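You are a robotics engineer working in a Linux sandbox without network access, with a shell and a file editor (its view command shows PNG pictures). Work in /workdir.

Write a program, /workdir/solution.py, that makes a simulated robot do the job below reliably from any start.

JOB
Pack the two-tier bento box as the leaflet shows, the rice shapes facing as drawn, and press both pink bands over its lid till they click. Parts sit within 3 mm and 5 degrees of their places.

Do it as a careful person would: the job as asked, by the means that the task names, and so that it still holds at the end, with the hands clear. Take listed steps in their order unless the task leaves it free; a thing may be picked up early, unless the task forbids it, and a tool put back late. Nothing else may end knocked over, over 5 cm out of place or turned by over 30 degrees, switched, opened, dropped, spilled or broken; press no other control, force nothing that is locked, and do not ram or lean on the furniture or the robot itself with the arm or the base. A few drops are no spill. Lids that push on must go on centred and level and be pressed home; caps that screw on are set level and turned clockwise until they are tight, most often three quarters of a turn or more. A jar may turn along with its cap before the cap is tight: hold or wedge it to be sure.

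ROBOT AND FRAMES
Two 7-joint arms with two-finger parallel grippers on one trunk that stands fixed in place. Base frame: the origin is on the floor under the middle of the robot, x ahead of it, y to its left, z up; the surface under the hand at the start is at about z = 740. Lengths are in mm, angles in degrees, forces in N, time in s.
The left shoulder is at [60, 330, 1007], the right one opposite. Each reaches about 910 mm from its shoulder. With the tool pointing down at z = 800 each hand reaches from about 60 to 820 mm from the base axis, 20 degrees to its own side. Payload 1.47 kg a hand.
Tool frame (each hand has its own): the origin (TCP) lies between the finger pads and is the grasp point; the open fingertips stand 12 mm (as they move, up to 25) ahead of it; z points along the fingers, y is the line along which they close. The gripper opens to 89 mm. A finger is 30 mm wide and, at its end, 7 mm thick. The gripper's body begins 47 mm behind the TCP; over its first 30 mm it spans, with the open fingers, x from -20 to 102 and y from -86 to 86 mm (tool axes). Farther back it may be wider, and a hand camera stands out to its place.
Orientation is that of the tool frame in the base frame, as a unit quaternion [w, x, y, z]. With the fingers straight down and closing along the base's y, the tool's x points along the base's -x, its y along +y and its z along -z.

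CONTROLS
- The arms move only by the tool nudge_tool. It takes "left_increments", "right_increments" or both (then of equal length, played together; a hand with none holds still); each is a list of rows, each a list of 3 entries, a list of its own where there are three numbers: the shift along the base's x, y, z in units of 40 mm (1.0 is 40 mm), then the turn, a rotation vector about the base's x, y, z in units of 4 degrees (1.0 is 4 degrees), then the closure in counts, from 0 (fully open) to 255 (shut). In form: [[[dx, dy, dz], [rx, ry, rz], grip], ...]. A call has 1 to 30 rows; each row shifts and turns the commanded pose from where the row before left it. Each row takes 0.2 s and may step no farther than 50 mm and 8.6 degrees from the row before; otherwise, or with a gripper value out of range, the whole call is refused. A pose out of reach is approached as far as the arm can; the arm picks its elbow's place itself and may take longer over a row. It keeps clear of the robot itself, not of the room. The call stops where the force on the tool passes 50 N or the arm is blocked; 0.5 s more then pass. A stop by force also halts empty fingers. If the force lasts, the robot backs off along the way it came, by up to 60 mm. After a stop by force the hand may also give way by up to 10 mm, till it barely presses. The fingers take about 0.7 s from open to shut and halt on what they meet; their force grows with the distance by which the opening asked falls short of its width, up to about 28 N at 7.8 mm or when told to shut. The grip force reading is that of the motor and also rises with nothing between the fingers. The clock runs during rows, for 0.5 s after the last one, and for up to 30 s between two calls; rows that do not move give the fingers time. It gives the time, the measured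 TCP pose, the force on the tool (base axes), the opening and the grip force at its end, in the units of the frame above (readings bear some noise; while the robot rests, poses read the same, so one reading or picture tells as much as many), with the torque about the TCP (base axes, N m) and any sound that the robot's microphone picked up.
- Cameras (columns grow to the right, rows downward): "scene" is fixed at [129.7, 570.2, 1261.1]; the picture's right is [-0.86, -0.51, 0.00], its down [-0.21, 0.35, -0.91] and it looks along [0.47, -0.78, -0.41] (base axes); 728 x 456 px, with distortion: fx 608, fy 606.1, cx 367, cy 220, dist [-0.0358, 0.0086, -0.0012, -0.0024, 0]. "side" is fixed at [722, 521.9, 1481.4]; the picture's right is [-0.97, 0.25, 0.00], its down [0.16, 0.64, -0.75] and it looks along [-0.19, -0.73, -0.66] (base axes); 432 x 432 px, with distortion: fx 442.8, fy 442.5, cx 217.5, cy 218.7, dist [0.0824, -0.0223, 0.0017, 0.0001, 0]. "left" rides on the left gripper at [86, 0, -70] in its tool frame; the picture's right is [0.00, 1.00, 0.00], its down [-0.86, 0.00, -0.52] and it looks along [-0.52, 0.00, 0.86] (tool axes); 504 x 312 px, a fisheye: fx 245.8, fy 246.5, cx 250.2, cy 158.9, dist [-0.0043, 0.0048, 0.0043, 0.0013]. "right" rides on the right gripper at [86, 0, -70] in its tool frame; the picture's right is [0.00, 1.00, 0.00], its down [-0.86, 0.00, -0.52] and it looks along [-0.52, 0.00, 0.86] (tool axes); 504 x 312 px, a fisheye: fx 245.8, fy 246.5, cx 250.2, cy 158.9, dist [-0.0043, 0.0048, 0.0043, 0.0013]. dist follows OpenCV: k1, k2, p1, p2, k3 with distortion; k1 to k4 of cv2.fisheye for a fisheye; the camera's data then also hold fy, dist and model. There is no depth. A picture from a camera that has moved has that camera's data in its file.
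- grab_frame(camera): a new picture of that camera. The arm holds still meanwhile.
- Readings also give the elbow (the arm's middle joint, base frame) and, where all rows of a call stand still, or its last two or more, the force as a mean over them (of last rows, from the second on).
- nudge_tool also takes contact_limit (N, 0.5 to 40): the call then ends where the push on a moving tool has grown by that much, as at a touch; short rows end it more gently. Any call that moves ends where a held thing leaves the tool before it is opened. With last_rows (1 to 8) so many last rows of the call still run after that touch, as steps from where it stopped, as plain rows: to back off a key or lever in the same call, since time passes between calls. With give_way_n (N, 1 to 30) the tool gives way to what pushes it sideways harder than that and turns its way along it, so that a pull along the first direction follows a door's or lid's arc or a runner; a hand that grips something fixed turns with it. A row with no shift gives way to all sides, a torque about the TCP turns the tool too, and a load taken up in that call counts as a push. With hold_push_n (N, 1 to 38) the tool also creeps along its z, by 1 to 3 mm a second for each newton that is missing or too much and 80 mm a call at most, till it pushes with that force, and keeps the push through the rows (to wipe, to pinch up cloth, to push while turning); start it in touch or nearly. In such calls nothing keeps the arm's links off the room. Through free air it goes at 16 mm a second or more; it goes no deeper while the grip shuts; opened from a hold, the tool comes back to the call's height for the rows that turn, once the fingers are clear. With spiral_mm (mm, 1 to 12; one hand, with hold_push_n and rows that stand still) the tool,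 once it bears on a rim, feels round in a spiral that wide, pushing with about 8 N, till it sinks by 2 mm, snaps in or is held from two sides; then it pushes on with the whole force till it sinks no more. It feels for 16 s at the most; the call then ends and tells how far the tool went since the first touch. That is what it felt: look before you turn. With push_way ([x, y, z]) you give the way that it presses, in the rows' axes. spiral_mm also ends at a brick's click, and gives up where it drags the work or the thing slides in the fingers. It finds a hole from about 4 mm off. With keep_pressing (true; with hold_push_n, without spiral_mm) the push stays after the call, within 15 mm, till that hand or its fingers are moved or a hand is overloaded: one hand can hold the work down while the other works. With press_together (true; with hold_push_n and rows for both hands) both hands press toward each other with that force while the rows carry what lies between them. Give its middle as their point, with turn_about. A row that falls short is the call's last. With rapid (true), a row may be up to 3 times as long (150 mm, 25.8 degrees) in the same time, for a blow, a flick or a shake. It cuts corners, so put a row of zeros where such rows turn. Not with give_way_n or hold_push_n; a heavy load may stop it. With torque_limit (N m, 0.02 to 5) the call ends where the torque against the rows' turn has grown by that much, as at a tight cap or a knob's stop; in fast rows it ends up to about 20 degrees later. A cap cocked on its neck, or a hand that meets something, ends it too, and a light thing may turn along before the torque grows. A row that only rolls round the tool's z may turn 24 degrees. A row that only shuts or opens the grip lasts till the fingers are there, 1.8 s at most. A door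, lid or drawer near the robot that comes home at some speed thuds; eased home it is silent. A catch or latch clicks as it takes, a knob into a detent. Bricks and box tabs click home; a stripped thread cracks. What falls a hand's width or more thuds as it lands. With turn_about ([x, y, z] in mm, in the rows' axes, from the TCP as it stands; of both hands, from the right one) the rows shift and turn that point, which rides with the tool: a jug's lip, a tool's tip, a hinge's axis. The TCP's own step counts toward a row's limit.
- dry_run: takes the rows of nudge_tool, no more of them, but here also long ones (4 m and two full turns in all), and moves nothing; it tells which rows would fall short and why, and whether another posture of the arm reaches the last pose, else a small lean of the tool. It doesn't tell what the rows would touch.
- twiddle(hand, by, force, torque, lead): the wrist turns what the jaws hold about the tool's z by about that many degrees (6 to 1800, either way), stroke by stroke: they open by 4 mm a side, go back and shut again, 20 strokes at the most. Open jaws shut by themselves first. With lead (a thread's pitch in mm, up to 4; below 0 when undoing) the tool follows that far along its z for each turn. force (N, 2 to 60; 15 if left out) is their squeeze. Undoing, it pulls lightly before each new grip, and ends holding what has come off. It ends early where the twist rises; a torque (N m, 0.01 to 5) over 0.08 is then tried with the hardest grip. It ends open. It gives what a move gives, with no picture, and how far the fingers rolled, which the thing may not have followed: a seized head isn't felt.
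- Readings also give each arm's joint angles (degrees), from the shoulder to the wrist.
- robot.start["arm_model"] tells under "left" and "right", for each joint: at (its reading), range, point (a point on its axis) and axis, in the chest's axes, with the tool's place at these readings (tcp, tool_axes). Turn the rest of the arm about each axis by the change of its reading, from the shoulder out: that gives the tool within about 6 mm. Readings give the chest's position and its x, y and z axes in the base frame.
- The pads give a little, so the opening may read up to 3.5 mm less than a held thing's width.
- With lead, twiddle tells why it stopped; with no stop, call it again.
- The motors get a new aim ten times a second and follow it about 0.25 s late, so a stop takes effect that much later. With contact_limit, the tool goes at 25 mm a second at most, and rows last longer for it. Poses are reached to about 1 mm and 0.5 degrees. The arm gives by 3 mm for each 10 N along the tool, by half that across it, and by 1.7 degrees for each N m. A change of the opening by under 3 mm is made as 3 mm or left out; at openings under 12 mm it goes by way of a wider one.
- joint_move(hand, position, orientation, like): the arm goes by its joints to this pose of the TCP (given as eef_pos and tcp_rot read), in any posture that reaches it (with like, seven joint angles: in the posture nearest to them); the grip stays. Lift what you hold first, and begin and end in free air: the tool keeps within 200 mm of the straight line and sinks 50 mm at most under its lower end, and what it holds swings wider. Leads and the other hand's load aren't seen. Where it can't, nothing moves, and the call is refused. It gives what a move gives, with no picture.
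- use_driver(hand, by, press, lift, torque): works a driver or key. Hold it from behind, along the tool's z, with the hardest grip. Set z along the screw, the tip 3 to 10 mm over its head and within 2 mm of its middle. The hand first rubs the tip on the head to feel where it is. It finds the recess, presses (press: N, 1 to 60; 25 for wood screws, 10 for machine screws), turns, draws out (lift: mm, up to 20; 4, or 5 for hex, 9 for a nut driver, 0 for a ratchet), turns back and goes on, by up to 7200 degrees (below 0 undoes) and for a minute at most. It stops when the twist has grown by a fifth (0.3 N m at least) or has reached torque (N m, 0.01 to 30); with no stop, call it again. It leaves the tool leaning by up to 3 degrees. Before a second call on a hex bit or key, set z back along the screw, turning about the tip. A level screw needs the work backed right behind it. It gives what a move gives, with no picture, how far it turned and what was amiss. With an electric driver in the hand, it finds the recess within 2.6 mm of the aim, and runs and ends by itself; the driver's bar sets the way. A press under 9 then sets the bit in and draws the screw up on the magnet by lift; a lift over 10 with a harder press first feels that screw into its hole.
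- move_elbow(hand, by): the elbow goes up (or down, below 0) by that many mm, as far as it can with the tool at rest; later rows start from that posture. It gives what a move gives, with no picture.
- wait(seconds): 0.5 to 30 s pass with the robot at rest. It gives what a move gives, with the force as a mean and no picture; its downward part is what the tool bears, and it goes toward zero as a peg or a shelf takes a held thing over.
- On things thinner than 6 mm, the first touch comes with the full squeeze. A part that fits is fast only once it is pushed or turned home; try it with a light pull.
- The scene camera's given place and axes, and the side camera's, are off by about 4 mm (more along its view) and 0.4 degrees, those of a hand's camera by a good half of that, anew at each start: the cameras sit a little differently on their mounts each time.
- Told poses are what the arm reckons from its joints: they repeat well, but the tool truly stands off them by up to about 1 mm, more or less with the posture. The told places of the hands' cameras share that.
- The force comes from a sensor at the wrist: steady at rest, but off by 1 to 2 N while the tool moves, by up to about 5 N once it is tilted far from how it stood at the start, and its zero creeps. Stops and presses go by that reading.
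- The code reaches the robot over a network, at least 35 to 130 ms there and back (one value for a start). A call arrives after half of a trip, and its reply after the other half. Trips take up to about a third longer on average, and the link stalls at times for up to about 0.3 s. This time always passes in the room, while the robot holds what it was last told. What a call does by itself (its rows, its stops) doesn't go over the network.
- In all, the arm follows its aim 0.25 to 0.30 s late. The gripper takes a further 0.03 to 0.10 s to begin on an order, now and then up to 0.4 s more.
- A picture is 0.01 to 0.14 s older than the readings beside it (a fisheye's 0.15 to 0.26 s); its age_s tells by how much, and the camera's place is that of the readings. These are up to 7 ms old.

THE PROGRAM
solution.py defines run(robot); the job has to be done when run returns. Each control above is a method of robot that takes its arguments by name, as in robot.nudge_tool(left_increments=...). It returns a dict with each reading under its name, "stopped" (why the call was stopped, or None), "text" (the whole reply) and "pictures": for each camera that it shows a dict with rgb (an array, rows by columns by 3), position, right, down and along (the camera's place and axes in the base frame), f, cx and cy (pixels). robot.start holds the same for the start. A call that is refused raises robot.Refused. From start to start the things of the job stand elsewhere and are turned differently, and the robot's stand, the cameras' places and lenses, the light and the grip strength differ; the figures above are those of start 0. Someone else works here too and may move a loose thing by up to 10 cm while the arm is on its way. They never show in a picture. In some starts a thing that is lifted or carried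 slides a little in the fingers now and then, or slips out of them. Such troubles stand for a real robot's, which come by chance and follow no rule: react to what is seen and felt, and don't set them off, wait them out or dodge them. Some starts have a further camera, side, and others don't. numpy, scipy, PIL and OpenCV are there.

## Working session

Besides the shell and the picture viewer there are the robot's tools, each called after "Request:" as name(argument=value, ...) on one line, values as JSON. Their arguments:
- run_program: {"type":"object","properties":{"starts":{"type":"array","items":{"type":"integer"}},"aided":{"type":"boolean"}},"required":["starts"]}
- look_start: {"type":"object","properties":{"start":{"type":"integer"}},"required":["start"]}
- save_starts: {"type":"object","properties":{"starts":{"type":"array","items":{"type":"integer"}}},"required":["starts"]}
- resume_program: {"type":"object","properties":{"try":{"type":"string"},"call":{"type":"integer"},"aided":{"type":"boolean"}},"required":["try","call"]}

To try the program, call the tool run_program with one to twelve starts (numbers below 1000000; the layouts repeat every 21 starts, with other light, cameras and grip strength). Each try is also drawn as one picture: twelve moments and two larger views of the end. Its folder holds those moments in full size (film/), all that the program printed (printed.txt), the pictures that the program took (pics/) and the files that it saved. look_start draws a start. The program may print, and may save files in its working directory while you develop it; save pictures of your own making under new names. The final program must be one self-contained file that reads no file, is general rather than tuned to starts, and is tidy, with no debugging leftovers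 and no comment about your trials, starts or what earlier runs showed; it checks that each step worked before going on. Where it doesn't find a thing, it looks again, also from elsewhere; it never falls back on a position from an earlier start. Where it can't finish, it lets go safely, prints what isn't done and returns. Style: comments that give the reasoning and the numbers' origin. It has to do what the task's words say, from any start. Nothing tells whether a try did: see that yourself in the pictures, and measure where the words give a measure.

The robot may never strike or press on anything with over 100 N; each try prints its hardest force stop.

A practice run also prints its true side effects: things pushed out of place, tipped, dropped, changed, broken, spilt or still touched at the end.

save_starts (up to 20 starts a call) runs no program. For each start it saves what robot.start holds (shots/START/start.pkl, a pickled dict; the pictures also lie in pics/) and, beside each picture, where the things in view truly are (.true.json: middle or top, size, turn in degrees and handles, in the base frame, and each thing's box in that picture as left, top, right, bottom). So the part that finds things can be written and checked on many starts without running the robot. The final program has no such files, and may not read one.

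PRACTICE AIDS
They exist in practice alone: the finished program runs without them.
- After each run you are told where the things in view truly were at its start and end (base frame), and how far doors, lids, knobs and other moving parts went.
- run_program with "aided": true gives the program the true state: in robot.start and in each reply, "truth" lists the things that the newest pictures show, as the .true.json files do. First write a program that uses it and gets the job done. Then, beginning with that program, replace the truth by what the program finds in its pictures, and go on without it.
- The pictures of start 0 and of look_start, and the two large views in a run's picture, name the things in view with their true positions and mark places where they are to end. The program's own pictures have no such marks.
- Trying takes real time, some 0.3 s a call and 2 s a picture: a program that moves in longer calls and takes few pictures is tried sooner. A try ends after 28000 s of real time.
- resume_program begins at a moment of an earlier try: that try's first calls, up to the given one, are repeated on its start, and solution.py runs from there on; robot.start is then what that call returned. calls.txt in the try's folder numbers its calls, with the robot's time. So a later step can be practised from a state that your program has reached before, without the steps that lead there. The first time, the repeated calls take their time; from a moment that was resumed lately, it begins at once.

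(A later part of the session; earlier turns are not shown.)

```bash
cd /workdir && cat src/e_arm.py src/f_grasps.py
```

```text
# ----------------------------------------------------------------------------------------- arms
# Links and joint ranges as robot.start['arm_model'] gives them. The left arm counts every other
# joint the other way round. The ranges keep 10 degrees in hand for corrections.

SHOULDER = {'left': np.array([60., 330, 1007]), 'right': np.array([60., -330, 1007])}
SENSE = {'left': np.array([-1., 1, -1, 1, -1, 1, -1]), 'right': np.ones(7)}
UPPER_ARM, FOREARM, WRIST = np.array([52.5, 0, 293]), np.array([-77.5, 0, 342.5]), np.array([-76, 0, 246.8])
LOWEST = np.array([-165, -106, -165, 7, -165, -85, -165])
HIGHEST = np.array([165, 108, 165, 171, 165, 168, 165])
HALF_TURN = np.diag([-1., -1, 1])
# Balls of this radius cover the arm and, with these centres in the tool frame, the hand.
LINK_RADIUS = 80
HAND_BALLS = np.array([(0, 0, -170), (30, 0, -90), (0, 0, -30)])
# A resting hand is out of the other's way and clear of everything.
REST = {'left': shift(320, 380, 1000) @ turn(z=270) @ DOWN, 'right': shift(320, -300, 1000) @ turn(z=270) @ DOWN}


def round_z(angles):
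    c, s, o = np.cos(angles), np.sin(angles), np.zeros_like(angles)
    return np.stack([c, -s, o, s, c, o, o, o, o + 1], -1).reshape(-1, 3, 3)


def round_y(angles):
    c, s, o = np.cos(angles), np.sin(angles), np.zeros_like(angles)
    return np.stack([c, o, s, o, o + 1, o, -s, o, c], -1).reshape(-1, 3, 3)


def forward(side, joints):
    """For rows of joint angles: the tool's poses, and the centres of balls that cover the arm."""
    q = np.radians(np.atleast_2d(joints) * SENSE[side]).T
    upper = round_z(q[0]) @ round_y(q[1]) @ round_z(q[2])
    fore = upper @ round_y(q[3])
    flange = fore @ round_z(q[4]) @ round_y(q[5])
    elbow = SHOULDER[side] + upper @ UPPER_ARM
    wrist = elbow + fore @ FOREARM
    tools = np.tile(np.eye(4), (len(wrist), 1, 1))
    tools[:, :3, :3], tools[:, :3, 3] = flange @ round_z(q[6]) @ HALF_TURN, wrist + flange @ WRIST
    return tools, np.stack([elbow + (wrist - elbow) * k for k in np.linspace(0, 1, 6)], 1)


def postures(side, tool):
    """Joint angles that reach a pose, and how awkward each set is. With the last joint chosen,
    the wrist's place is known and the other six follow in closed form."""
    q7 = np.radians(np.tile(np.arange(-165, 165.1, 1.5), 2))
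    flange = tool[:3, :3] @ HALF_TURN @ round_z(-q7)
    reach = tool[:3, 3] - flange @ WRIST - SHOULDER[side]
    a, b = np.linalg.norm(UPPER_ARM), np.linalg.norm(FOREARM)
    bend = ((reach ** 2).sum(1) - a * a - b * b) / (2 * a * b)
    q4 = np.arctan2(*UPPER_ARM[::2]) - np.arctan2(*FOREARM[::2]) + np.arccos(np.clip(bend, -1, 1))
    in_fore, in_flange = round_y(-q4) @ UPPER_ARM + FOREARM, np.einsum('nji,nj->ni', flange, reach)
    pitch = in_fore[:, 2] / np.hypot(in_flange[:, 0], in_flange[:, 2])
    q6 = np.arctan2(-in_flange[:, 0], in_flange[:, 2])
    q6 += np.repeat([1, -1], len(q7) // 2) * np.arccos(np.clip(pitch, -1, 1))
    rolled = flange @ round_y(-q6)
    across = np.einsum('nji,nj->ni', rolled, reach) * np.sign(in_fore[:, :1])
    q5 = np.arctan2(-across[:, 1], across[:, 0])
    upper = rolled @ round_z(-q5) @ round_y(-q4)
    ahead = np.where((upper[:, :2, 2] * reach[:, :2]).sum(1) >= 0, 1, -1)
    q1, q3 = np.arctan2(*(ahead * upper[:, 1::-1, 2].T)), np.arctan2(ahead * upper[:, 2, 1], -ahead * upper[:, 2, 0])
    joints = np.degrees([q1, ahead * np.arccos(np.clip(upper[:, 2, 2], -1, 1)), q3, q4, q5, q6, q7]).T
    joints[:, 5] = wrap(joints[:, 5] - 45) + 45
    spare = np.minimum(joints - LOWEST, HIGHEST - joints).min(1)
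    # Left to itself the arm carries its elbow high over the line from shoulder to wrist. A
    # nearly straight arm is soft and slow to follow.
    elbow = upper @ UPPER_ARM
    aside = np.abs((elbow * unit(np.cross(reach, UP))).sum(1))
    awkward = (aside + .5 * (298 - elbow[:, 2]) + 4 * np.maximum(20 - spare, 0) + 1500 * np.maximum(bend - .8, 0))
    good = (np.abs(bend) < .97) & (np.abs(pitch) < 1.0005) & (spare >= 0) & (elbow[:, 2] > 60)
    return joints[good] * SENSE[side], awkward[good] / 100


# Counts of the gripper and the openings that they give.
COUNTS = ((252, 0), (230, 7.9), (200, 18.7), (170, 30), (150, 36.7), (130, 43.9), (100, 54), (50, 72), (0, 88.8))
OPEN = 88.8
# Free travel keeps this far from everything.
MARGIN = 14.0


class Hand:
    def __init__(self, side, robot, world):
        self.side, self.robot, self.world = side, robot, world
        self.other = None
        self.read(robot.start)
        # The pose and the grip that the arm was last told.
        self.aim, self.grip = self.tool, 0
        self.mount, self.white = MOUNT, np.ones(3)
        # The thing in the jaws, and its pose in the tool frame.
        self.load = self.held = None
        self.lens = robot.start['pictures'][side]
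        self.settle()

    def read(self, reply):
        w, *xyz = reply[f'{self.side}_tcp_rot']
        self.tool = shift(*reply[f'{self.side}_eef_pos'])
        self.tool[:3, :3] = Rotation.from_quat([*xyz, w]).as_matrix()
        self.joints = np.array(reply[f'{self.side}_joint angles'], float)
        self.opening, self.squeeze = reply[f'{self.side}_grip_width'], reply[f'{self.side}_grasp_force']
        self.force = np.array(reply[f'{self.side}_wrist_force'], float)

    def call(self, control, **arguments):
        try:
            reply = getattr(self.robot, control)(**arguments)
        except self.robot.Refused as refusal:
            raise Setback(f'{control} was refused: {refusal}') from refusal
        self.read(reply)
        self.other.read(reply)
        if self.load:
            self.load.pose = self.tool @ self.held
        return reply

    def nudge(self, way=np.zeros(3), spin=np.zeros(3), rows=1, **options):
        row = [(way / 40).tolist(), (spin / 4).tolist(), self.grip]
        return self.call('nudge_tool', **{f'{self.side}_increments': [row] * rows}, **options)

    def open(self, width):
        counts, widths = zip(*COUNTS)
        grip = round(np.interp(width, widths, counts)) if width else 255
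        if grip != self.grip:
            self.grip = grip
            self.nudge()

    def move(self, goal, step=25.0, **options):
        """Goes straight to a pose in rows of so many mm. Returns why it stopped short, if it did.
        Rows add up on the pose last told, so that is what they are reckoned from."""
        start, way, spin = self.aim, (goal - self.aim)[:3, 3], rotation_between(self.aim, goal)
        rows = int(max(np.linalg.norm(way) / step, np.linalg.norm(spin) / 5)) + 1
        self.aim = goal
        for done in range(0, rows, 30):
            stopped = self.nudge(way / rows, spin / rows, min(30, rows - done), **options)['stopped']
            if stopped:
                part = (self.tool - start)[:3, 3] @ way / max(way @ way, 1e-9)
                self.aim = about(start[:3, 3], turn(*spin * np.clip(part, 0, 1))) @ start
                self.aim = shift(*way * part) @ self.aim if 'commanded pose' in stopped else self.tool
                return stopped
        return None

    def go(self, goal, step=25.0, **options):
        """A straight move that has to arrive."""
        stopped = self.move(goal, step, **options)
        if stopped or distance(self.tool, goal) > 6:
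            raise Setback(f'the {self.side} hand did not get there ({stopped})')

    def frame(self):
        """A picture is up to 0.26 s older than its readings, so the arm rests first."""
        self.call('wait', seconds=.5)
        frame = self.robot.grab_frame(camera=self.side)['pictures'][self.side]
        return dict(frame, tool=self.tool, opening=self.opening)

    def look(self):
        return Picture(self.frame(), self.mount, self.white)

    def grasp(self, thing, jaws, held):
        self.open(jaws.grip)
        if abs(self.opening - jaws.width) > 4.5:
            raise Setback(f'the jaws missed the {thing.kind}')
        # The pads centre the thing and turn it square to them; along them it stays where it stood.
        x, _, z = carry(inverse(self.tool), thing.middle) - carry(held, thing.shape.middle)
        self.load, self.held = thing, shift(x, 0, z) @ held

    def settle(self):
        """Notes where the arm stands, for the other one to keep clear of."""
        tools, links = forward(self.side, self.joints)
        self.idle = np.vstack([links[0], carry(tools[0], HAND_BALLS)])

    def park(self):
        if distance(self.tool, REST[self.side]) > 5:
            self.travel(REST[self.side])
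            self.settle()

    def apart(self, centres):
        """How far balls stay from the other arm."""
        return np.linalg.norm(centres[..., None, :] - self.other.idle, axis=-1).min(-1) - 2 * LINK_RADIUS

    def arm_gap(self, links):
        """How far the arm's links stay from the room and the other arm, for each row of balls."""
        return np.minimum(self.world.room_gap(links) - LINK_RADIUS, self.apart(links)).min(1)

    def gap(self, tool, opening=None, ignore=None, limit=MARGIN):
        """How far the hand, with what it holds, stays from everything at a pose."""
        boxes = hand_boxes(round(self.opening if opening is None else opening, 1))
        gap = self.world.gap(tool, boxes, (ignore, self.load), limit)
        if self.load and ignore is not self.load:
            gap = min(gap, self.world.gap(tool @ self.held, self.load.shape.bounds, (self.load,), limit))
        return gap

    def posture(self, tool, like=None):
        """The best joint angles for a pose and their cost, or None."""
        joints, cost = postures(self.side, tool)
        if len(joints):
            cost = cost + np.abs(joints - (self.joints if like is None else like)).max(1) / 300
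            best = np.argsort(cost)[:25]
            best = best[self.arm_gap(forward(self.side, joints[best])[1]) > 5]
            if len(best):
                return joints[best[0]], cost[best[0]]
        return None

    def way_is_clear(self, start, end, slack):
        """Checks a straight way between two postures. slack: (place, gap) pairs of the journey's
        ends, which may lie closer to things than the margin."""
        rough = forward(self.side, np.linspace(start, end, 9))[0]
        swept = np.abs(np.diff(rough[:, :3] @ (110, 80, 0, 1), axis=0)).sum() + np.abs(end - start).max()
        tools, links = forward(self.side, np.linspace(start, end, int(swept / 16) + 3))
        hands = np.array([carry(tool, HAND_BALLS) for tool in tools])
        # An arm that starts too near to something may leave, but not come nearer.
        gaps = np.minimum(self.arm_gap(links), self.apart(hands).min(1) - 20)
        if gaps.min() < min(gaps[0] - 3, 0):
            return False
        for tool in tools:
            need = min([MARGIN] + [gap - 1.5 + .15 * np.linalg.norm(tool[:2, 3] - place) for place, gap in slack])
            if self.gap(tool) < need - .01:
                return False
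        return True

    def route(self, goal):
        """Postures that lead to a pose, or None. joint_move heeds no obstacle, so each leg is checked
        here; legs are only checked once they are part of the shortest way that is left."""
        last = self.posture(goal)
        if last is None:
            return None
        nodes = [self.joints, last[0]]
        for tool, like in ((self.tool, self.joints), (goal, last[0])):
            level = turn(z=yaw_of(tool @ DOWN)) @ DOWN
            vias = [shift(z=60) @ tool, shift(-30, 30, 150) @ tool, shift(*tool[:2, 3] * .85, 1000) @ level,
                    shift(420, SHOULDER[self.side][1] * .6, 1030) @ level]
            nodes += [found[0] for found in (self.posture(via, like) for via in vias) if found]
        nodes = np.array(nodes)
        slack = [(tool[:2, 3], self.gap(tool)) for tool in (self.tool, goal)]
        cost = (np.abs(nodes[:, None] - nodes) * (1, 1, 1, 1, .6, .6, .4)).max(2) + 15
        clear = set()
        while True:
            before = dijkstra(cost, indices=0, return_predecessors=True)[1]
            if before[1] < 0:
                return None
            path = [1]
            while path[0]:
                path.insert(0, before[path[0]])
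            for leg in zip(path, path[1:]):
                if leg not in clear and not self.way_is_clear(*nodes[list(leg)], slack):
                    cost[leg] = np.inf
                    break
                clear.add(leg)
            else:
                return list(nodes[path])

    def travel(self, goal):
        path = self.route(goal)
        if not path:
            raise Setback(f'the {self.side} arm has no free way')
        self.follow(path, goal)

    def follow(self, path, goal):
        """Goes by the joints, in pieces so short that the arm can take no other way."""
        for start, end in zip(path, path[1:]):
            pieces = int((np.abs(end - start) / (45, 45, 45, 45, 60, 60, 150)).max()) + 1
            for joints in np.linspace(start, end, pieces + 1)[1:]:
                self.aim = goal if np.array_equal(joints, path[-1]) else forward(self.side, joints)[0][0]
                x, y, z, w = Rotation.from_matrix(self.aim[:3, :3]).as_quat().tolist()
                try:
                    stopped = self.call('joint_move', hand=self.side, position=self.aim[:3, 3].tolist(),
                                        orientation=[w, x, y, z], like=joints.tolist())['stopped']
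                    if stopped:
                        raise Setback(f'the {self.side} arm stopped on its way ({stopped})')
                except Setback:
                    self.aim = self.tool
                    raise


# --------------------------------------------------------------------------------------- grasps

# Openings: on the way in, where the pads touch, as asked for to hold, and to let go. Hard parts
# get the full grip. Food gives by 1 to 2 N a millimetre and dents from 7 N on, so it is squeezed
# by 2 to 3 mm.
Jaws = namedtuple('Jaws', 'wide width grip loose')
# pose: the tool in the thing's frame. packs: whether the thing can be put in its place with it.
Grasp = namedtuple('Grasp', 'pose jaws cost packs')
# The hand stands this far off before it takes a thing and after it has let go.
HOVER = 55.0


def grasps(tip, ways, jaws, packing=(), fetching=(0, -15, 15, -30, 30, -45, 45, 57), slides=(0, -7, 7), cost=0.0):
    """Grasps with the fingertips at a point of the thing. Way 0 closes along its y. The hand may
    lean about the closing line, a lean over 0 raising the camera, and stand aside by a slide."""
    return [Grasp(shift(*tip) @ turn(z=way) @ turn(y=lean) @ DOWN @ shift(slide, 0, -tip_ahead(jaws.width)), jaws,
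                  cost + (lean / 30) ** 2 + abs(slide - slides[0]) / 7, lean in packing and slide == slides[0])
            for way in ways for lean in {*packing, *fetching} for slide in slides]


def wall_grasps(rim):
    """The box or the tier is pinched by the middle of a wall, 15 mm deep."""
    jaws, leans = Jaws(22, 4, 0, 14), (0, -15, 15, -25, 25)
    return (grasps((0, 46, rim - 15), (0, 180), jaws, leans, (), (0,))
            + grasps((85, 0, rim - 15), (90, 270), jaws, leans, (), (0,), cost=.5))


def ball_grasps(chord, width):
    """Only when a ball is held above its middle do the fingers fit into the tier."""
    return (grasps((0, 0, 16.5), (0,), Jaws(38, width - 2, chord, 25.3), (0,), (), (0,))
            + grasps((0, 0, 8), (0,), Jaws(38, width, width - 2.5, 34)))


GRASPS = {
    'box': wall_grasps(45),
    'tier': wall_grasps(51),
    'lid': grasps((0, 0, 25), (90,), Jaws(66, 48, 0, 58), (0, -15, 15, -25, 25, -35, 35), (), (0,))
    + grasps((0, 0, 25), (0,), Jaws(32, 14, 0, 24), (0, -15, 15, -25, 25), (), (0,)),
    # The tips must not stand out under the band's 8 mm bar, or they would land on the lid.
    'band': grasps((0, 0, 95), (90,), Jaws(40, 22, 0, 28), (0,), (), (0,))
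    + grasps((0, 0, 90), (90,), Jaws(40, 22, 0, 32)),
    'divider': grasps((0, 0, 22), (90,), Jaws(20, 4, 0, 12), (0, -15, 15)),
    # A heart lies still between the pads from lobes to tip, or from a flank to the far lobe.
    'heart': grasps((0, 0, 10), (0, 180), Jaws(54, 40.7, 38.5, 47), (0, -15, 15))
    + grasps((-4.1, 3.3, 10), (50.6, 230.6), Jaws(54, 39.9, 37.7, 47))
    + grasps((4.1, 3.3, 10), (-50.6, 129.4), Jaws(54, 39.9, 37.7, 47)),
    'triangle': grasps((0, 4.1, 10), (0, 180), Jaws(55, 41.6, 39.4, 48), (0, -15, 15)),
    # There is no room for fingers beside a cup in the tier, so it is packed from within: the
    # leaning fingers dip one corner in and spread.
    'cup': grasps((0, 0, 14), (0,), Jaws(14, 21.5, 24, 14), (40,), (), (15,), cost=-1)
    + grasps((0, 0, 11), (0,), Jaws(52, 40.4, 39, 47)),
    'roll': grasps((0, 0, 19.5), (0,), Jaws(47, 35.3, 33, 37.5), (0,), (), (0,), cost=.1)
    + grasps((0, 0, 11), (0,), Jaws(47, 35.3, 33, 42)),
    'pot': grasps((0, 0, 21), (0,), Jaws(42, 29.4, 27.5, 32), (0,), (), (0,), cost=.1)
    + grasps((0, 0, 16), (0,), Jaws(42, 29.4, 27.5, 36)),
    'fish cake': grasps((0, 0, 13), (0,), Jaws(46, 33.8, 31, 36), (0,), (), (0,), cost=.1)
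    + grasps((0, 0, 8), (0,), Jaws(46, 33.8, 31, 41)),
    'tomato': ball_grasps(21, 25.8),
    'meatball': ball_grasps(21.6, 26.4),
}

# What the leaflet shows, in its order. Places are in the holder's frame: x along it to the
# right, y to the back. The tier's compartments are too narrow for the fingers' outer bosses, so
# some food is let go from a small drop, or tilted with its inner edge down and the hand leaning
# away from the wall.
Step = namedtuple('Step', 'kind holder place drop tilt', defaults=(1.0, 0))
STEPS = [
    Step('divider', 'box', (-28.3, 0, 4), 0), Step('divider', 'box', (28.3, 0, 4), 0),
    Step('heart', 'box', (-57, 0, 4)), Step('triangle', 'box', (0, 0, 4)), Step('heart', 'box', (57, 0, 4)),
    Step('tier', 'box', (0, 0, 39), 0),
    Step('divider', 'tier', (-28.3, 0, 10), 0), Step('divider', 'tier', (28.3, 0, 10), 0),
    Step('cup', 'tier', (-57, 21.5, 10)), Step('cup', 'tier', (-57, -21.5, 10)),
    Step('meatball', 'tier', (-57, 21.5, 11.5), 3.5), Step('tomato', 'tier', (-57, -21.5, 11.5), 3.5),
    Step('roll', 'tier', (0, 21.5, 10), 7.5), Step('roll', 'tier', (0, -21.5, 10), 7.5),
    Step('fish cake', 'tier', (57, -21, 10), 1, 20), Step('pot', 'tier', (57, 21, 10), 3.5, 13),
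    Step('lid', 'tier', (0, 0, 45), 0),
    Step('band', 'lid', (-55, 0, -74), 0), Step('band', 'lid', (55, 0, -74), 0),
]


def releases(step):
    """The poses, in the holder's frame, at which a step's part may be let go."""
    x, y, z = step.place
    shape = SHAPES[step.kind]
    inner_edge = (x, y - np.sign(y) * shape.radius, z)
    pose = shift(z=step.drop) @ about(inner_edge, turn(x=np.sign(y) * step.tilt)) @ shift(x, y, z)
    return [pose @ turn(z=yaw) for yaw in range(0, 360, shape.repeat or (180 if step.tilt else 90))]


def backed_off(tool, by):
    """The tool drawn back as steeply as it can without its pads touching what is between them."""
    return shift(*by * unit(UP - tool[:3, 1] * tool[2, 1])) @ tool


def difficulty(hand, tool, opening, thing, least):
    """What speaks against a hand coming in to a pose, if it keeps at least some gap on the way."""
    gap = 8.0
    for by in (0, 12, 30, HOVER):
        gap = min(gap, hand.gap(backed_off(tool, by), opening, thing, gap))
        # A hand leaning by over 63 degrees has its wrist down among the parts.
        if gap < least or tool[2, 2] > -.45:
            return np.inf
    low = hand.posture(tool)
    high = low and hand.posture(backed_off(tool, HOVER), low[0])
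    return low[1] + (8 - gap) / 4 + tilt_of(tool @ DOWN) / 40 if high else np.inf


class Carry:
    """How a hand takes a thing and where it lets it go. held: the thing in the tool's frame.
    goal: the thing's pose on release. release: the same in its holder's frame, if it is packed."""

    def __init__(self, hand, thing, jaws, held, goal):
        self.hand, self.thing, self.jaws, self.held, self.goal = hand, thing, jaws, held, goal
        self.release = None


def plan_carry(hands, thing, goals, packing):
    """The easiest Carry to one of the goals, or None. hands and goals come with a cost each."""
    best, lowest = None, np.inf
    for grasp in sorted(GRASPS[thing.kind], key=lambda grasp: grasp.cost):
        for hand, cost in hands:
            cost += grasp.cost
            if cost + 1 > lowest or (packing and not grasp.packs) or (not packing and grasp.jaws.wide < grasp.jaws.grip):
                continue
            take, symmetry = min(((difficulty(hand, thing.pose @ symmetry @ grasp.pose, grasp.jaws.wide, thing, 1.5),
                                   symmetry) for symmetry in thing.shape.symmetries), key=lambda pair: pair[0])
            for goal, extra in goals:
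                if cost + take + extra < lowest:
                    total = cost + take + extra + difficulty(hand, goal @ grasp.pose, grasp.jaws.loose, thing,
                                                             -.7 if packing else 3)
                    if total < lowest:
                        best = Carry(hand, thing, grasp.jaws, inverse(symmetry @ grasp.pose), goal @ inverse(symmetry))
                        lowest = total
    return best
```

```bash
cd /workdir && cat src/g_job.py src/z_dev.py
```

```text
# -------------------------------------------------------------------------------------- the job

# Pictures are aimed 10 degrees above the optical axis, where the fingers hide nothing.
SIGHT = turn(y=-21)[:3, 2]
# Points all over the part of the table that the hands reach.
SURVEY = {'left': [(430, 40), (520, 170), (740, 120), (650, -20)],
          'right': [(400, -420), (400, -180), (500, -330), (620, -200), (820, -230), (720, -330), (830, -440),
                    (620, -440)]}
# A fit with less merit than this is not believed.
SURE = .16


class Job:
    def __init__(self, robot):
        self.world = World()
        self.hands = [Hand(side, robot, self.world) for side in ('left', 'right')]
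        self.hands[0].other, self.hands[1].other = self.hands[::-1]
        self.hand = self.hands[1]
        # The box and all that is in it or on it.
        self.stack = []
        self.done = {}
        # The carry that was begun last.
        self.plan = Carry(self.hand, None, Jaws(OPEN, 0, 0, 0), None, None)

    # ------------------------------------------------------------------------------- looking

    def use(self, hand):
        """One hand works while the other rests."""
        hand.other.park()
        self.hand = hand

    def hand_costs(self):
        return [(hand, float(hand is not self.hand)) for hand in self.hands]

    def face(self, point, reach, slant=0, earlier=(), hands=None):
        """Brings a camera to see a point from some distance and slant, and from another side
        than the earlier pictures did."""
        for reach in reach + np.array([0, 35, 80, 150]):
            options, found = [], []
            for (hand, cost), yaw, lean in itertools.product(hands or self.hand_costs(), range(0, 360, 30),
                                                             (-30, -10, 5, 21, 50)):
                tool = turn(z=yaw) @ turn(y=lean) @ DOWN
                sight = tool[:3, :3] @ SIGHT
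                cost += abs(angle_between(sight, -UP) - slant) / 12 + 4 * hidden(
                    point[None], point - reach * sight, self.world.between(point))[0]
                cost += sum(max(50 - angle_between(sight, point - picture.eye), 0) / 8 for picture in earlier)
                options.append((cost, hand, shift(*point - reach * sight) @ tool @ shift(*-MOUNT[:3, 3])))
            for cost, hand, tool in sorted(options, key=lambda option: option[0]):
                if found and cost > min(option[0] for option in found):
                    break
                posture = hand.gap(tool) >= MARGIN and hand.posture(tool)
                if posture:
                    found.append((cost + posture[1], hand, tool))
            for _, hand, tool in sorted(found, key=lambda option: option[0])[:3]:
                self.use(hand)
                if path := hand.route(tool):
                    return hand.follow(path, tool)
        raise Setback('no camera gets there')

    def picture_of(self, point, reach, slant=0, earlier=()):
        self.face(point, reach, slant, earlier)
        return self.hand.look()

    def survey(self):
        """Finds the room's bounds and every part of the kit."""
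        world, right, pictures = self.world, self.hands[1], []
        right.go(shift(y=max(-300 - right.tool[1, 3], 0)) @ right.aim)
        right.settle()
        for hand in self.hands:
            frames = []
            for x, y in SURVEY[hand.side]:
                self.face(np.array([x, y, TABLE]), 300, 15, hands=[(hand, 0)])
                frames.append(hand.frame())
            hand.mount, hand.white = find_mount(frames), find_white(frames)
            pictures += [Picture(frame, hand.mount, hand.white) for frame in frames]
        world.find_wall(pictures)
        world.find_leaflets(pictures)
        for kinds in KIT:
            found = world.search(kinds, pictures, world.area())
            if len(found) < len(kinds):
                pictures += self.sweep()
                found = world.search(kinds, pictures, world.area())
            if len(found) < len(kinds) and kinds != ['tray']:
                raise Setback(f'a part is missing ({" or ".join(set(kinds))})')
            world.things += found
            world.mark_left()
        world.add_rack(pictures)
        world.floor = TABLE
        world.mark_left()

    def sweep(self):
        """New pictures of the whole table, from elsewhere."""
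        return [self.picture_of(np.array([x + 30, y, TABLE]), 270, 30) for aims in SURVEY.values() for x, y in aims]

    def locate(self, thing):
        """Measures a loose thing from near by. If it is not where it was, the search widens."""
        world, reach, near = self.world, 150 + thing.shape.radius, []
        for wider in (None, 130, 1000):
            if wider:
                x, y = thing.middle[:2]
                pictures = self.sweep() if wider > 200 else near + [
                    self.picture_of(np.array([x, y, TABLE]), 300, 15, near)]
                found = world.search_again(thing, pictures, wider)
                if not found:
                    continue
                thing.pose = found.pose
            near = [self.picture_of(thing.middle, reach, 25)]
            near.append(self.picture_of(thing.middle, reach, 25, near))
            result = world.explain(thing, near, *thing.middle[:2], yaw_of(thing.pose))
            if result.merit > SURE:
                thing.pose, thing.pictures = result.pose, near
                return world.mark_left()
        raise Setback(f'the {thing.kind} is not to be seen')

    def measure_stack(self, holder, picture):
        """Fits the holder in a picture, and all that is packed goes with it. Returns whether it
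        was where it had been."""
        result = fit(holder, holder.pose, [picture], self.world.things, STANDING, (8, 5, 3, 2, 2), picture)
        found = result.merit > .7 * SURE
        motion = (result.pose if found else self.find_stack(holder)) @ inverse(holder.pose)
        for thing in self.stack:
            thing.pose = motion @ thing.pose
        return found

    def find_stack(self, holder):
        """Looks down from higher up, keeping whatever the hand holds as it hangs."""
        hand, pictures = self.hand, []
        x, y = holder.pose[:2, 3]
        upright = turn(*rotation_between(np.eye(4), hand.tool))
        for aside in ((0, 0), (0, 90), (0, -90), (80, 0)):
            tool = shift(x + aside[0], y + aside[1], holder.skin[2][2] + 190) @ upright
            if path := hand.route(tool):
                hand.follow(path, tool)
                pictures.append(hand.look())
        loose = [thing for thing in self.world.things if thing not in self.stack and thing is not hand.load]
        grid = cells((x - 210, x + 210), (y - 210, y + 210))
        red = section(grid, holder.pose[2, 3] + holder.shape.section, pictures, lambda p: p.share('red'), loose)
        # Whoever moved the box is taken not to have turned it round.
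        starts = [shift(x, y, holder.pose[2, 3]) @ turn(z=wrap(yaw - yaw_of(holder.pose), 180) + yaw_of(holder.pose))
                  for _, x, y, yaw in spots(holder.shape, grid, *red, 3)]
        best = max((fit(holder, start, pictures, loose, STANDING, (12, 9, 6, 4, 2, 2)) for start in starts),
                   key=lambda result: result.merit, default=Fit(None))
        if best.merit < .5 * SURE:
            raise Setback('the box is not to be seen')
        return best.pose

    # ------------------------------------------------------------------------------ carrying

    def take(self, plan):
        hand, thing, jaws, world = plan.hand, plan.thing, plan.jaws, self.world
        self.use(hand)
        hand.open(jaws.wide)
        hand.travel(backed_off(thing.pose @ inverse(plan.held), HOVER))
        picture = hand.look()
        freedom = FREE if 5 < tilt_of(thing.pose) < 50 else ROUGH if thing.pictures else STANDING
        result = fit(thing, thing.pose, thing.pictures + [picture], world.things, freedom, anchor=picture)
        here = fit(thing, result.pose, [picture], world.things, STANDING, (3, 2), picture)
        if here.edges < .14 or distance(here.pose, thing.pose) > 9:
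            raise Setback(f'the {thing.kind} has moved')
        thing.pose, thing.pictures, self.plan = result.pose, [], plan
        tool = thing.pose @ inverse(plan.held)
        hand.go(backed_off(tool, 25))
        hand.go(tool, 5, contact_limit=5)
        hand.grasp(thing, jaws, plan.held)
        hand.go(shift(z=10) @ hand.aim, 5)
        hand.go(shift(z=HOVER - 10) @ hand.aim)

    def check_load(self, picture):
        """Sees whether the load is still held as it was taken. Returns whether it has slid."""
        hand, load = self.hand, self.hand.load
        result = fit(load, load.pose, [picture], self.world.things, IN_HAND, (12, 8, 5, 3, 3), picture,
                     hand.tool[:3, :3])
        if result.merit < .4 * SURE and hand.squeeze < 1:
            hand.load = None
            raise Setback(f'the {load.kind} has slipped out')
        # So near the camera, and half hidden by the fingers, a fit is only good to about 2 mm.
        moved = np.linalg.norm(carry(result.pose - load.pose, load.shape.corners), axis=1).mean()
        if result.merit > .6 * SURE and moved > 2.2:
            load.pose, hand.held = result.pose, inverse(hand.tool) @ result.pose
            return True
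        return False

    def let_go(self):
        hand = self.hand
        hand.load = None
        hand.open(self.plan.jaws.loose)
        hand.go(backed_off(hand.aim, 15), 5)
        hand.go(backed_off(hand.aim, HOVER - 15))

    def stands(self, thing, near, yaws):
        """Upright poses on clear parts of the table, with their costs."""
        return [(shift(x, y, TABLE + 1) @ turn(z=yaw), cost)
                for x, y, cost in self.world.clear_places(thing, near, turn(z=yaws[0])) for yaw in yaws]

    def put_down(self, goal):
        hand, thing = self.hand, self.hand.load
        hand.travel(shift(z=30) @ goal @ inverse(hand.held))
        self.check_load(hand.look())
        hand.move(goal @ inverse(hand.held), 4, contact_limit=4)
        self.let_go()
        thing.pose = shift(*thing.pose[:2, 3], TABLE) @ turn(z=yaw_of(thing.pose))

    def set_aside(self, thing, near, yaws):
        plan = plan_carry(self.hand_costs(), thing, self.stands(thing, near, yaws), False)
        if not plan:
            raise Setback(f'no hand can take the {thing.kind}')
        self.take(plan)
        self.put_down(plan.goal)

    def recover(self):
        """Brings the hand back into free air after a setback, with its load if it still has it."""
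        hand = self.hand
        hand.call('wait', seconds=.5)
        hand.aim = hand.tool
        if hand.load and hand.opening < self.plan.jaws.width - 4.5:
            hand.load = None
        if not hand.load and hand.opening < self.plan.jaws.loose and self.plan.jaws.wide > self.plan.jaws.grip:
            hand.open(self.plan.jaws.loose)
        for _ in range(6):
            if hand.gap(hand.tool) >= MARGIN or hand.move(backed_off(hand.aim, 20), 7):
                break
        if hand.load:
            self.check_load(hand.look())

    def persist(self, action, *arguments):
        """Has several goes at something."""
        for attempt in range(4):
            try:
                if attempt:
                    self.recover()
                return action(*arguments)
            except Setback as setback:
                reason = setback
        raise reason

    # ------------------------------------------------------------------------------- packing

    def bring_box(self):
        """Where the box stands at first, only one arm may reach it, and tall parts are near."""
        box, = self.world.of('box')
        if self.hand.load:
            self.put_down(self.plan.goal)
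        else:
            self.locate(box)
            self.set_aside(box, (350, -40), (-90, 90))
        # The leaflet's front is the side that faces the robot.
        box.pose = box.pose @ turn(z=180 * (yaw_of(box.pose) > 0))
        self.stack = [box]
        self.measure_stack(box, self.picture_of(box.middle, 220))

    def fetch(self, step, holder):
        """Gets a part into a hand in such a way that it can be packed."""
        thing = min((thing for thing in self.world.of(step.kind) if thing not in self.stack),
                    key=lambda thing: distance(thing.pose, holder.pose))
        goals = [(holder.pose @ pose, 0) for pose in releases(step)]
        for _ in range(3):
            self.locate(thing)
            if tilt_of(thing.pose) < 5 and (plan := plan_carry(self.hand_costs(), thing, goals, True)):
                plan.release = inverse(holder.pose) @ plan.goal
                return self.take(plan)
            self.set_aside(thing, holder.middle[:2] + (60, -200), range(0, 360, 45))
        raise Setback(f'the {step.kind} cannot be gripped for packing')

    def vantage(self, holder, over):
        """The pose near to one over the holder from which the load hides least of its rim."""
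        hand, best = self.hand, (np.inf, over)
        load = Thing(hand.load.kind, hand.load.pose)
        others = [load] + [thing for thing in self.stack if thing is not holder]
        for x, y, z in itertools.product((0, -35, -70, 35), (0, -50, 50), (0, 30)):
            tool = shift(*(turn(z=yaw_of(over @ DOWN)) @ DOWN)[:3, :3] @ (x, y, -z)) @ over
            load.pose, rows = tool @ hand.held, [np.zeros((1, 3))]
            view = View(hand.lens, tool, hand.opening, hand.mount)
            for _, points, normals in visible_outline(holder, holder.pose, view, others):
                rows.append(np.c_[normals[:, :2], np.cross(points - holder.middle, normals)[:, 2] / 70])
            # The least certain of x, y and the turn should rest on some five points.
            certain = np.linalg.eigvalsh(np.vstack(rows).T @ np.vstack(rows))[0]
            cost = np.linalg.norm((x, y, z)) / 50 - min(certain, 5)
            if cost < best[0] and hand.gap(tool) >= MARGIN and hand.posture(tool):
                best = cost, tool
        return best[1]

    def insert(self, step, holder):
        hand, thing, release = self.hand, self.hand.load, self.plan.release
        rise = holder.skin[2][2] + 18 - (holder.pose @ release)[2, 3]
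        for _ in range(3):
            hand.travel(self.vantage(holder, shift(z=rise) @ holder.pose @ release @ inverse(hand.held)))
            picture = hand.look()
            self.check_load(picture)
            if self.measure_stack(holder, picture):
                break
        tool = holder.pose @ release @ inverse(hand.held)
        hand.go(shift(z=rise) @ tool)
        hand.go(shift(z=rise - 12) @ tool, 6)
        if step.kind in FOOD:
            hand.go(tool, 4, contact_limit=4)
        else:
            hand.move(shift(z=-3) @ tool, 4, contact_limit=5)
            if hand.tool[2, 3] > tool[2, 3] + 2.5:
                raise Setback(f'the {step.kind} does not go in')
        if step.kind == 'band':
            self.press_band()
        self.let_go()
        thing.pose = holder.pose @ shift(*step.place) @ turn(z=yaw_of(release))
        self.stack.append(thing)
        self.done[step] = thing

    def press_band(self):
        hand = self.hand
        for force in (15, 25, 32, 38):
            if hand.nudge(rows=8, hold_push_n=force).get('heard'):
                break
        hand.aim = hand.tool

    def error_of(self, step, holder, thing):
        """How far a part is from its place in mm, and by how much it is turned or tilted."""
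        picture = self.picture_of(thing.middle, 130 + thing.shape.radius)
        self.measure_stack(holder, picture)
        result = fit(thing, thing.pose, [picture], self.world.things, STANDING, (8, 5, 3, 2, 2), picture)
        thing.pose = result.pose
        off = inverse(holder.pose @ shift(*step.place)) @ result.pose
        return np.linalg.norm(off[:2, 3]), abs(wrap(yaw_of(off), thing.shape.repeat or 1e-6))

    def pack(self, step):
        holder, = self.world.of(step.holder)
        if step not in self.done:
            if self.hand.load and self.plan.release is None:
                self.put_down(self.plan.goal)
            if not self.hand.load:
                self.fetch(step, holder)
            self.insert(step, holder)
        if step.kind in FOOD or step.kind == 'divider':
            self.error_of(step, holder, self.done[step])
        else:
            top = self.world.of('lid' if step.kind == 'band' else step.kind)[0]
            self.measure_stack(top, self.picture_of(top.middle, 230))


def run(robot):
    job = Job(robot)
    job.survey()
    job.persist(job.bring_box)
    for step in STEPS:
        job.persist(job.pack, step)
    job.hand.park()


# ---- dev hooks
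import time as _t, traceback as _tb, pickle as _pk
_K={'bento box':'box','bento lid':'lid','cherry tomato':'tomato','green divider':'divider','heart onigiri':'heart','meatball':'meatball','omelette roll':'roll','orange food cup':'cup','triangle onigiri':'triangle','upper bento tier':'tier','fish cake':'fish cake'}
def _kind(n): return _K.get(n) or ('band' if 'band' in n else 'pot' if 'pot' in n or 'sauce' in n else n)
_S={'t':0,'truth':[],'n':0,'calls':0}
_L=open('log.txt','w')
def _log(*a): print(f"{_S['t']:.0f}s c{_S['calls']} p{_S['n']}",*a,file=_L,flush=True)
def _f(p): return f"{p[0,3]:.1f},{p[1,3]:.1f},{p[2,3]:.1f} y{yaw_of(p):.1f} t{tilt_of(p):.1f}"
def _tru(th):
    c=[t for t in _S['truth'] or [] if _kind(t['name'])==th.kind]
    if not c: return None
    m=th.middle if th.kind!='triangle' else carry(th.pose,np.array([0,4.1,13]))
    t=min(c,key=lambda t:np.linalg.norm(t['centre']-m)); return t
def _ts(th):
    t=_tru(th)
    if not t: return ''
    e=th.middle-t['centre']
    return f"| true {t['centre']} y{t['yaw']} t{t['tilt']} err {e.round(1)}"+(f" dy{wrap(yaw_of(th.pose)-t['yaw'],th.shape.repeat):.1f}" if th.shape.repeat else '')
class _R:
    def __init__(s,r): s.r=r;s.start=r.start;s.Refused=r.Refused
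    def __getattr__(s,n):
        def g(**k):
            r=getattr(s.r,n)(**k);_S['calls']+=1;_S['t']=r.get('time_s',_S['t'])
            if n=='grab_frame': _S['n']+=1;_S['truth']=r.get('truth')
            if r.get('stopped') or r.get('heard'): _log('   ..',n,(r.get('stopped') or '').replace('; the commanded pose now lies on the row\'s line, as far along as the tool got','').replace('the force on the tool changed by as much as was asked','touch'),r.get('heard') or '',[ (r[h+'_eef_pos'],r[h+'_wrist_force']) for h in('left','right') if h+'_increments' in k or k.get('hand')==h])
            return r
        return g
def _wrap(cls,name,pre=None,post=None):
    o=getattr(cls,name)
    def w(*a,**k):
        if pre: pre(*a,**k)
        r=o(*a,**k)
        if post: post(r,*a,**k)
        return r
    setattr(cls,name,w)
_fit=fit
def fit(*a,**k):
    r=_fit(*a,**k);_S['fit']=r;return r
def _m(): r=_S['fit'];return f"m{r.merit:.2f} e{r.edges:.2f} n{r.points}"
_fr=[]
def _frame(r,h): _fr.append({k:v for k,v in r.items() if k!='rgb'}|{'side':h.side,'joints':h.joints,'left':h.world.left,'n':_S['n'],'truth':_S['truth'],'mount':h.mount,'white':h.white,'things':[(t.kind,t.pose) for t in h.world.things],'wall':h.world.wall})
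_wrap(Hand,'frame',post=_frame)
_wrap(World,'explain',post=lambda r,*a:_S.__setitem__('ex',r))
_wrap(Job,'survey',post=lambda r,j:_log('survey wall',j.world.wall,'leaf',j.world.things[0].pose[:2,3],' '.join(f"{t.kind}:{t.score:.2f}" for t in j.world.things[1:])))
_wrap(Job,'pack',pre=lambda j,s:_log('==',s.kind,s.place))
_wrap(Job,'locate',post=lambda r,j,t:_log(' locate',t.kind,_f(t.pose),f"m{_S['ex'].merit:.2f}",_ts(t)))
_wrap(Job,'set_aside',pre=lambda j,t,*a:_log(' ASIDE',t.kind))
_wrap(Job,'take',pre=lambda j,c:_log(' take',c.hand.side,_f(c.thing.pose@inverse(c.held)@DOWN),tuple(c.jaws)))
_wrap(Hand,'grasp',pre=lambda h,t,*a:_log('  hover',_f(t.pose),_m(),_ts(t)),post=lambda r,h,*a:_log('  grip',h.opening,h.squeeze,h.force))
def _ld(r,j,*a):
    h=inverse(j.hand.tool)@_S['fit'].pose;m=j.hand.load.shape.middle
    _log('  load','SLID' if r else '',_m(),'d',(carry(h,m)-carry(_S['held'],m)).round(1),rotation_between(_S['held'],h).round(1)[1],j.hand.opening,j.hand.squeeze,_ts(j.hand.load))
_wrap(Job,'check_load',pre=lambda j,*a:_S.__setitem__('held',j.hand.held),post=_ld)
_wrap(Job,'measure_stack',post=lambda r,j,h,p:_log('  stack','' if r else 'MOVED',_f(h.pose),_m(),_ts(h)))
_wrap(Job,'let_go',pre=lambda j,*a:_log('  release',_f(j.hand.load.pose),j.hand.force))
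def _err(r,j,s,h,t):
    a,b=_tru(h),_tru(t);x=''
    if a and b: x=f"true {(turn(z=-yaw_of(h.pose))[:3,:3]@(np.array(b['centre'])-a['centre']-(t.kind=='triangle')*4.1*turn(z=b['yaw'])[:3,1]))[:2]-s.place[:2]} y{b['yaw']-a['yaw']} t{b['tilt']} z{b['foot_top_z'][0]}"
    _log('  RESULT',t.kind,_f(inverse(h.pose@shift(*s.place))@t.pose),_m(),x)
_wrap(Job,'error_of',post=_err)
_o=Setback.__init__
def _sb(s,*a): _o(s,*a);_log(' SETBACK',a[0][:60],_m() if 'fit' in _S else '')
Setback.__init__=_sb
np.set_printoptions(precision=1,suppress=True,linewidth=200)
_run=run
def run(robot):
    t0=_t.time()
    try: _run(_R(robot))
    except Exception: _log(_tb.format_exc()[-900:]);print('CRASH',_tb.format_exc()[-100:])
    _pk.dump(_fr,open('frames.pkl','wb'))
    print(f"end {_S['t']:.0f}s calls {_S['calls']} pics {_S['n']} real {_t.time()-t0:.0f}")
```

```bash
cd /workdir && cat rv.py ed.py lg.sh rim.py off.py det.py; ls runs | tail -8
```

```text
# rv.py: pictures of a run of the real program
import sys,glob,pickle,cv2,numpy as np
from bento import *
from mont import mont
from off import draw,kind_of
np.set_printoptions(precision=1,suppress=True,linewidth=200)
class Run:
    def __init__(s,name):
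        s.d=glob.glob(f'runs/{name}*')[0] if '_' not in name else f"runs/{name.split('_')[0]}_start{name.split('_')[1]}"
        s.F={f['n']:f for f in pickle.load(open(s.d+'/frames.pkl','rb'))}
        s.files=[f for f in sorted(glob.glob(s.d+'/pics/*.png')) if '/000_' not in f]
        s.last={}
        for f in s.F.values(): s.last[f['side']]=f
    def frame(s,n): return dict(s.F[n],rgb=cv2.imread(s.files[n-1])[:,:,::-1].copy())
    def pic(s,n):
        f=s.frame(n);l=s.last[f['side']];return Picture(f,l['mount'],l['white'])
    def things(s,n): return [Thing(k,p) for k,p in s.F[n]['things']]
    def truth(s,n):
        out=[]
        for t in s.F[n]['truth'] or []:
            k=kind_of(t['name'])
            if k is None: continue
            sh=SHAPES[k];th=Thing(k,shift(*t['centre'])@turn(z=t['yaw'])@shift(0,-4.1*(k=='triangle'),-sh.height/2));th.t=t;out.append(th)
        return out
def zoom(p,things,c,r=60,k=3,others=None,g=.8):
    M=np.array([[k,0,-(c[0]-r)*k],[0,k,-(c[1]-r)*k]],float)
    im=cv2.warpAffine(np.clip(p.rgb,0,255).astype(np.uint8)[:,:,::-1].copy(),M,(int(2*r*k),int(2*r*k)),flags=cv2.INTER_CUBIC)
    im=(255*(im/255.)**g).astype(np.uint8)
    for t in things:
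        for _,pts,n in visible_outline(t,t.pose,p,[o for o in (others or things) if o is not t and o.kind not in('leaflets','tray')]):
            for u in p.pixels(pts)@M[:,:2].T+M[:,2]: cv2.circle(im,tuple(np.round(u).astype(int)),1,(255,255,0),-1)
    return im
if __name__=='__main__':
    R=Run(sys.argv[1]);ims=[]
    k=float(sys.argv[2])
    for n in map(int,sys.argv[4:]):
        p=R.pic(n);im=draw(p,[t for t in R.things(n) if t.kind not in('leaflets','tray')],k if k>1 else 1)
        cv2.putText(im,str(n),(2,14),0,.5,(0,255,255),1);ims.append(im if k>=1 else cv2.resize(im,None,fx=k,fy=k,interpolation=cv2.INTER_AREA))
    mont(ims,int(sys.argv[3]),'v/a.png')
def sub(f,a,b,n=1):
    f='src/'+{'a':'a_base','b':'b_shapes','c':'c_camera','d':'d_world','e':'e_arm','f':'f_grasps','g':'g_job','z':'z_dev'}[f]+'.py'
    s=open(f).read(); assert a in s,(f,a); open(f,'w').write(s.replace(a,b,n))
# lg.sh run [grep pattern]
for d in runs/$1_*; do echo "#### $d"; grep -E "${2:-.}" $d/log.txt | cut -c1-${3:-220}; done
from rv import *
import bento,re
def cases(runs):
    out=[]
    for name in runs:
        R=Run(name)
        for l in open(R.d+'/log.txt'):
            m=re.match(r'\d+s c\d+ p(\d+)\s+stack\s+([-\d.]+),([-\d.]+),([-\d.]+) y([-\d.]+)',l)
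            if not m: continue
            n=int(m[1]);z=float(m[4]);kind='box' if z<750 else 'tier' if z<790 else None
            if not kind: continue
            T=R.things(n);b=[t for t in T if t.kind==kind][0];tr=[t for t in R.truth(n) if t.kind==kind]
            if not tr: continue
            st=shift(*tr[0].pose[:2,3],740 if kind=='box' else 779)@turn(z=tr[0].t['yaw'])
            p=R.pic(n);loaded=any(distance(t.pose,p.tool)<110 and t.pose[2,3]>795 for t in T if t.kind!='leaflets')
            out.append((name+R.F[n]['side'][0],n,p,T,b,st,loaded))
    return out
if __name__=='__main__':
    C=cases(['025','026_0','026_12','027_0','027_12']);print(len(C))
    COLOURS['lacquer']=(0,999,-1,.27,-99,999)
    def model(inner,outer):
        for k,rim,foot in(('box',45,0),('tier',51,6)):
            L=[]
            if inner: L.append(('red',slab(inner[0],inner[1],(rim+inner[2],),inner[3])))
            if outer: L.append(('lacquer',slab(outer[0],outer[1],(foot,rim+outer[2]),outer[3])))
            SHAPES[k].looks=L
    def sizes(p,T,b,pose):
        o=[]
        for c,pts,nn in visible_outline(b,pose,p,[t for t in T if t is not b and t.kind not in('leaflets','tray')]):
            off,sc,q,ct=find_edges(p,c,pts,nn,3);l=nn@pose[:3,:3];top=pts[:,2]>pose[2,3]+30
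            for ax in(0,1):
                v=[np.average((off/sc)[k],weights=q[k]) for s in(-1,1) if (k:=(l[:,ax]*s>.6)&top&(q>.15)).sum()>=3]
                o.append(np.mean(v) if len(v)==2 else np.nan)
        return o
    for inner,outer in(((83.2,44.4,-.7,1.5),None),((84,45,0,3),None),(None,(87,48,-.5,6)),((84,45,0,3),(87,48,-.5,6)),((83.5,44.6,0,3),(87,48,-.5,6))):
        model(inner,outer);E=[];S=[]
        for name,n,p,T,b,st,loaded in C:
            r=fit(b,st,[p],T,STANDING,(8,5,3,2,2),p);E.append([*(r.pose-st)[:2,3],wrap(yaw_of(r.pose)-yaw_of(st)),r.merit,loaded]);S.append((sizes(p,T,b,r.pose)+[np.nan]*4)[:4])
        E=np.array(E);N=np.array([c[0] for c in C])
        for k in set(N): E[N==k,:2]-=np.median(E[N==k,:2],0)
        np.set_printoptions(precision=2)
        print(inner,outer,'rms free',np.sqrt((E[E[:,4]==0,:3]**2).mean(0)),'loaded',np.sqrt((E[E[:,4]==1,:3]**2).mean(0)),'max',np.abs(E[:,:2]).max().round(1),'merit',E[:,3].min().round(2),E[:,3].mean().round(2),'size',np.nanmedian(S,0),np.nanstd(S,0))
import glob,json,time,sys,pickle
import numpy as np,cv2
from cam import loadpic
from tr import truth
from mont import mont
from bento import *
KIND={'bento box':'box','bento lid':'lid','cherry tomato':'tomato','green divider':'divider','heart onigiri':'heart','meatball':'meatball','omelette roll':'roll','orange food cup':'cup','triangle onigiri':'triangle','upper bento tier':'tier','fish cake':'fish cake'}
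def kind_of(n):
    if n in KIND: return KIND[n]
    if 'band' in n: return 'band'
    if 'pot' in n or 'sauce' in n: return 'pot'
    if 'fish' in n: return 'fish cake'
def rawdir(s): return [p for p in glob.glob(f'runs/0[01][019]_start{s}') if p[5:8] in('009','010','011')][-1]
def addtool(f,h,w=88.8):
    told=shift(*f['position']);told[:3,:3]=Rotation.from_matrix(np.array([f[k] for k in('right','down','along')]).T).as_matrix()
    M=MOUNT.copy();M[:3,3]=(85.3,.7,-69.3) if h=='left' else (86,-.3,-70)
    f['tool']=told@inverse(M);f['opening']=w;return f
def frames(d,h): return [addtool(loadpic(f),h) for f in sorted(glob.glob(d+f'/pics/*{h}.png'))]
def survey(s,skip0=False):
    d=rawdir(s);P=[]
    for h in('left','right'):
        F=frames(d,h);m=find_mount(F);w=find_white(F)
        for f in F[skip0:]:
            p=Picture(f,m,w);p.hand=h;P.append(p)
    return P
def tthings(s):
    out=[]
    for t in truth(s):
        k=kind_of(t['name'])
        if k is None: continue
        sh=SHAPES[k];th=Thing(k,shift(*t['centre'])@turn(z=t['yaw'])@shift(0,0,-sh.height/2));th.t=t
        if t['tilt']==0: th.pose[2,3]=t['foot_top_z'][0]
        out.append(th)
    return out
def draw(p,things,k=1,others=None,all_=False):
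    im=cv2.resize(np.clip(p.rgb,0,255).astype(np.uint8)[:,:,::-1].copy(),None,fx=k,fy=k,interpolation=cv2.INTER_CUBIC)
    for t in things:
        for c,pts,n in visible_outline(t,t.pose,p,[o for o in (others if others is not None else things) if o is not t]):
            for u in (p.pixels(pts)+.5)*k-.5: cv2.circle(im,tuple(np.round(u).astype(int)),0 if k<3 else 1,(255,255,0),-1)
    return im
def crop(p,t,k=4,r=28,others=()):
    c=p.pixels(t.middle);M=np.array([[k,0,-(c[0]-r)*k],[0,k,-(c[1]-r)*k]])
    im=cv2.warpAffine(np.clip(p.rgb,0,255).astype(np.uint8)[:,:,::-1].copy(),M,(2*r*k,2*r*k),flags=cv2.INTER_CUBIC)
    im=(255*(im/255.)**.75).astype(np.uint8)
    for _,pts,n in visible_outline(t,t.pose,p,[o for o in others if o is not t]):
        for u in p.pixels(pts)@M[:,:2].T+M[:,2]: cv2.circle(im,tuple(np.round(u).astype(int)),1,(255,255,0),-1)
    return im
from off import *
def detect(s,verbose=True):
    P=survey(s);T=tthings(s);W=World();t0=time.time()
    W.find_wall(P);W.find_leaflets(P);out=[f'== {s} wall {W.wall} leaf {W.things[0].pose[:2,3]}']
    for kinds in KIT:
        F=W.search(kinds,P,((240,990),(W.wall,330)));W.things+=F;o=''
        for f in F:
            kind=f.kind;tt=[t for t in T if t.kind==kind]
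            d=min(tt,key=lambda t:np.linalg.norm(t.middle-f.middle)) if tt else None
            e=np.linalg.norm((d.middle-f.middle)[:2]) if d else -1
            bad=d and (e>7.5 or (kind not in BALLS and abs(d.t['tilt']-tilt_of(f.pose))>15) or (f.shape.repeat and abs(wrap(yaw_of(f.pose)-d.t['yaw'],f.shape.repeat))>8))
            if bad or tilt_of(f.pose)>40: o+=f"{'!!' if bad else ''}{kind}[{f.score:.2f} t{tilt_of(f.pose):.0f}"+(f"/{d.t['tilt']} e{e:.0f} @{f.middle[:2].round()} y{yaw_of(f.pose):.0f}/{d.t['yaw']}" if bad else '')+']'
        rest=[t for v in W.debug.values() for t in v if t and all(np.linalg.norm(t.middle-f.middle)>22 for f in F)]
        if rest and F:
            t=max(rest,key=lambda t:t.score);m=min(f.score for f in F)
            if t.score>.6*m: o+=f'{t.kind}({t.score:.2f}/{m:.2f} @{t.middle[:2].round()})'
        if F and min(f.score for f in F)<.1: o+=f'{kinds[0]} low {min(f.score for f in F):.2f}'
        if o or len(F)<len(kinds): out.append(o+('MISSING '+kinds[0] if len(F)<len(kinds) else ''))
    print(' '.join(out),f'{time.time()-t0:.0f}s',flush=True)
    return P,W
if __name__=='__main__':
    from multiprocessing import Pool
    def f(s):
        P,W=detect(s);return [(t.kind,t.pose) for t in W.things],W.wall
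    S=[int(a) for a in sys.argv[1:]] or range(21)
    with Pool(2) as p: R=p.map(f,S,1)
    if len(S)==21: pickle.dump(R,open('worlds.pkl','wb'))
022_start0
023_start18
024_start12
025_start12
026_start0
026_start12
027_start0
027_start12
```

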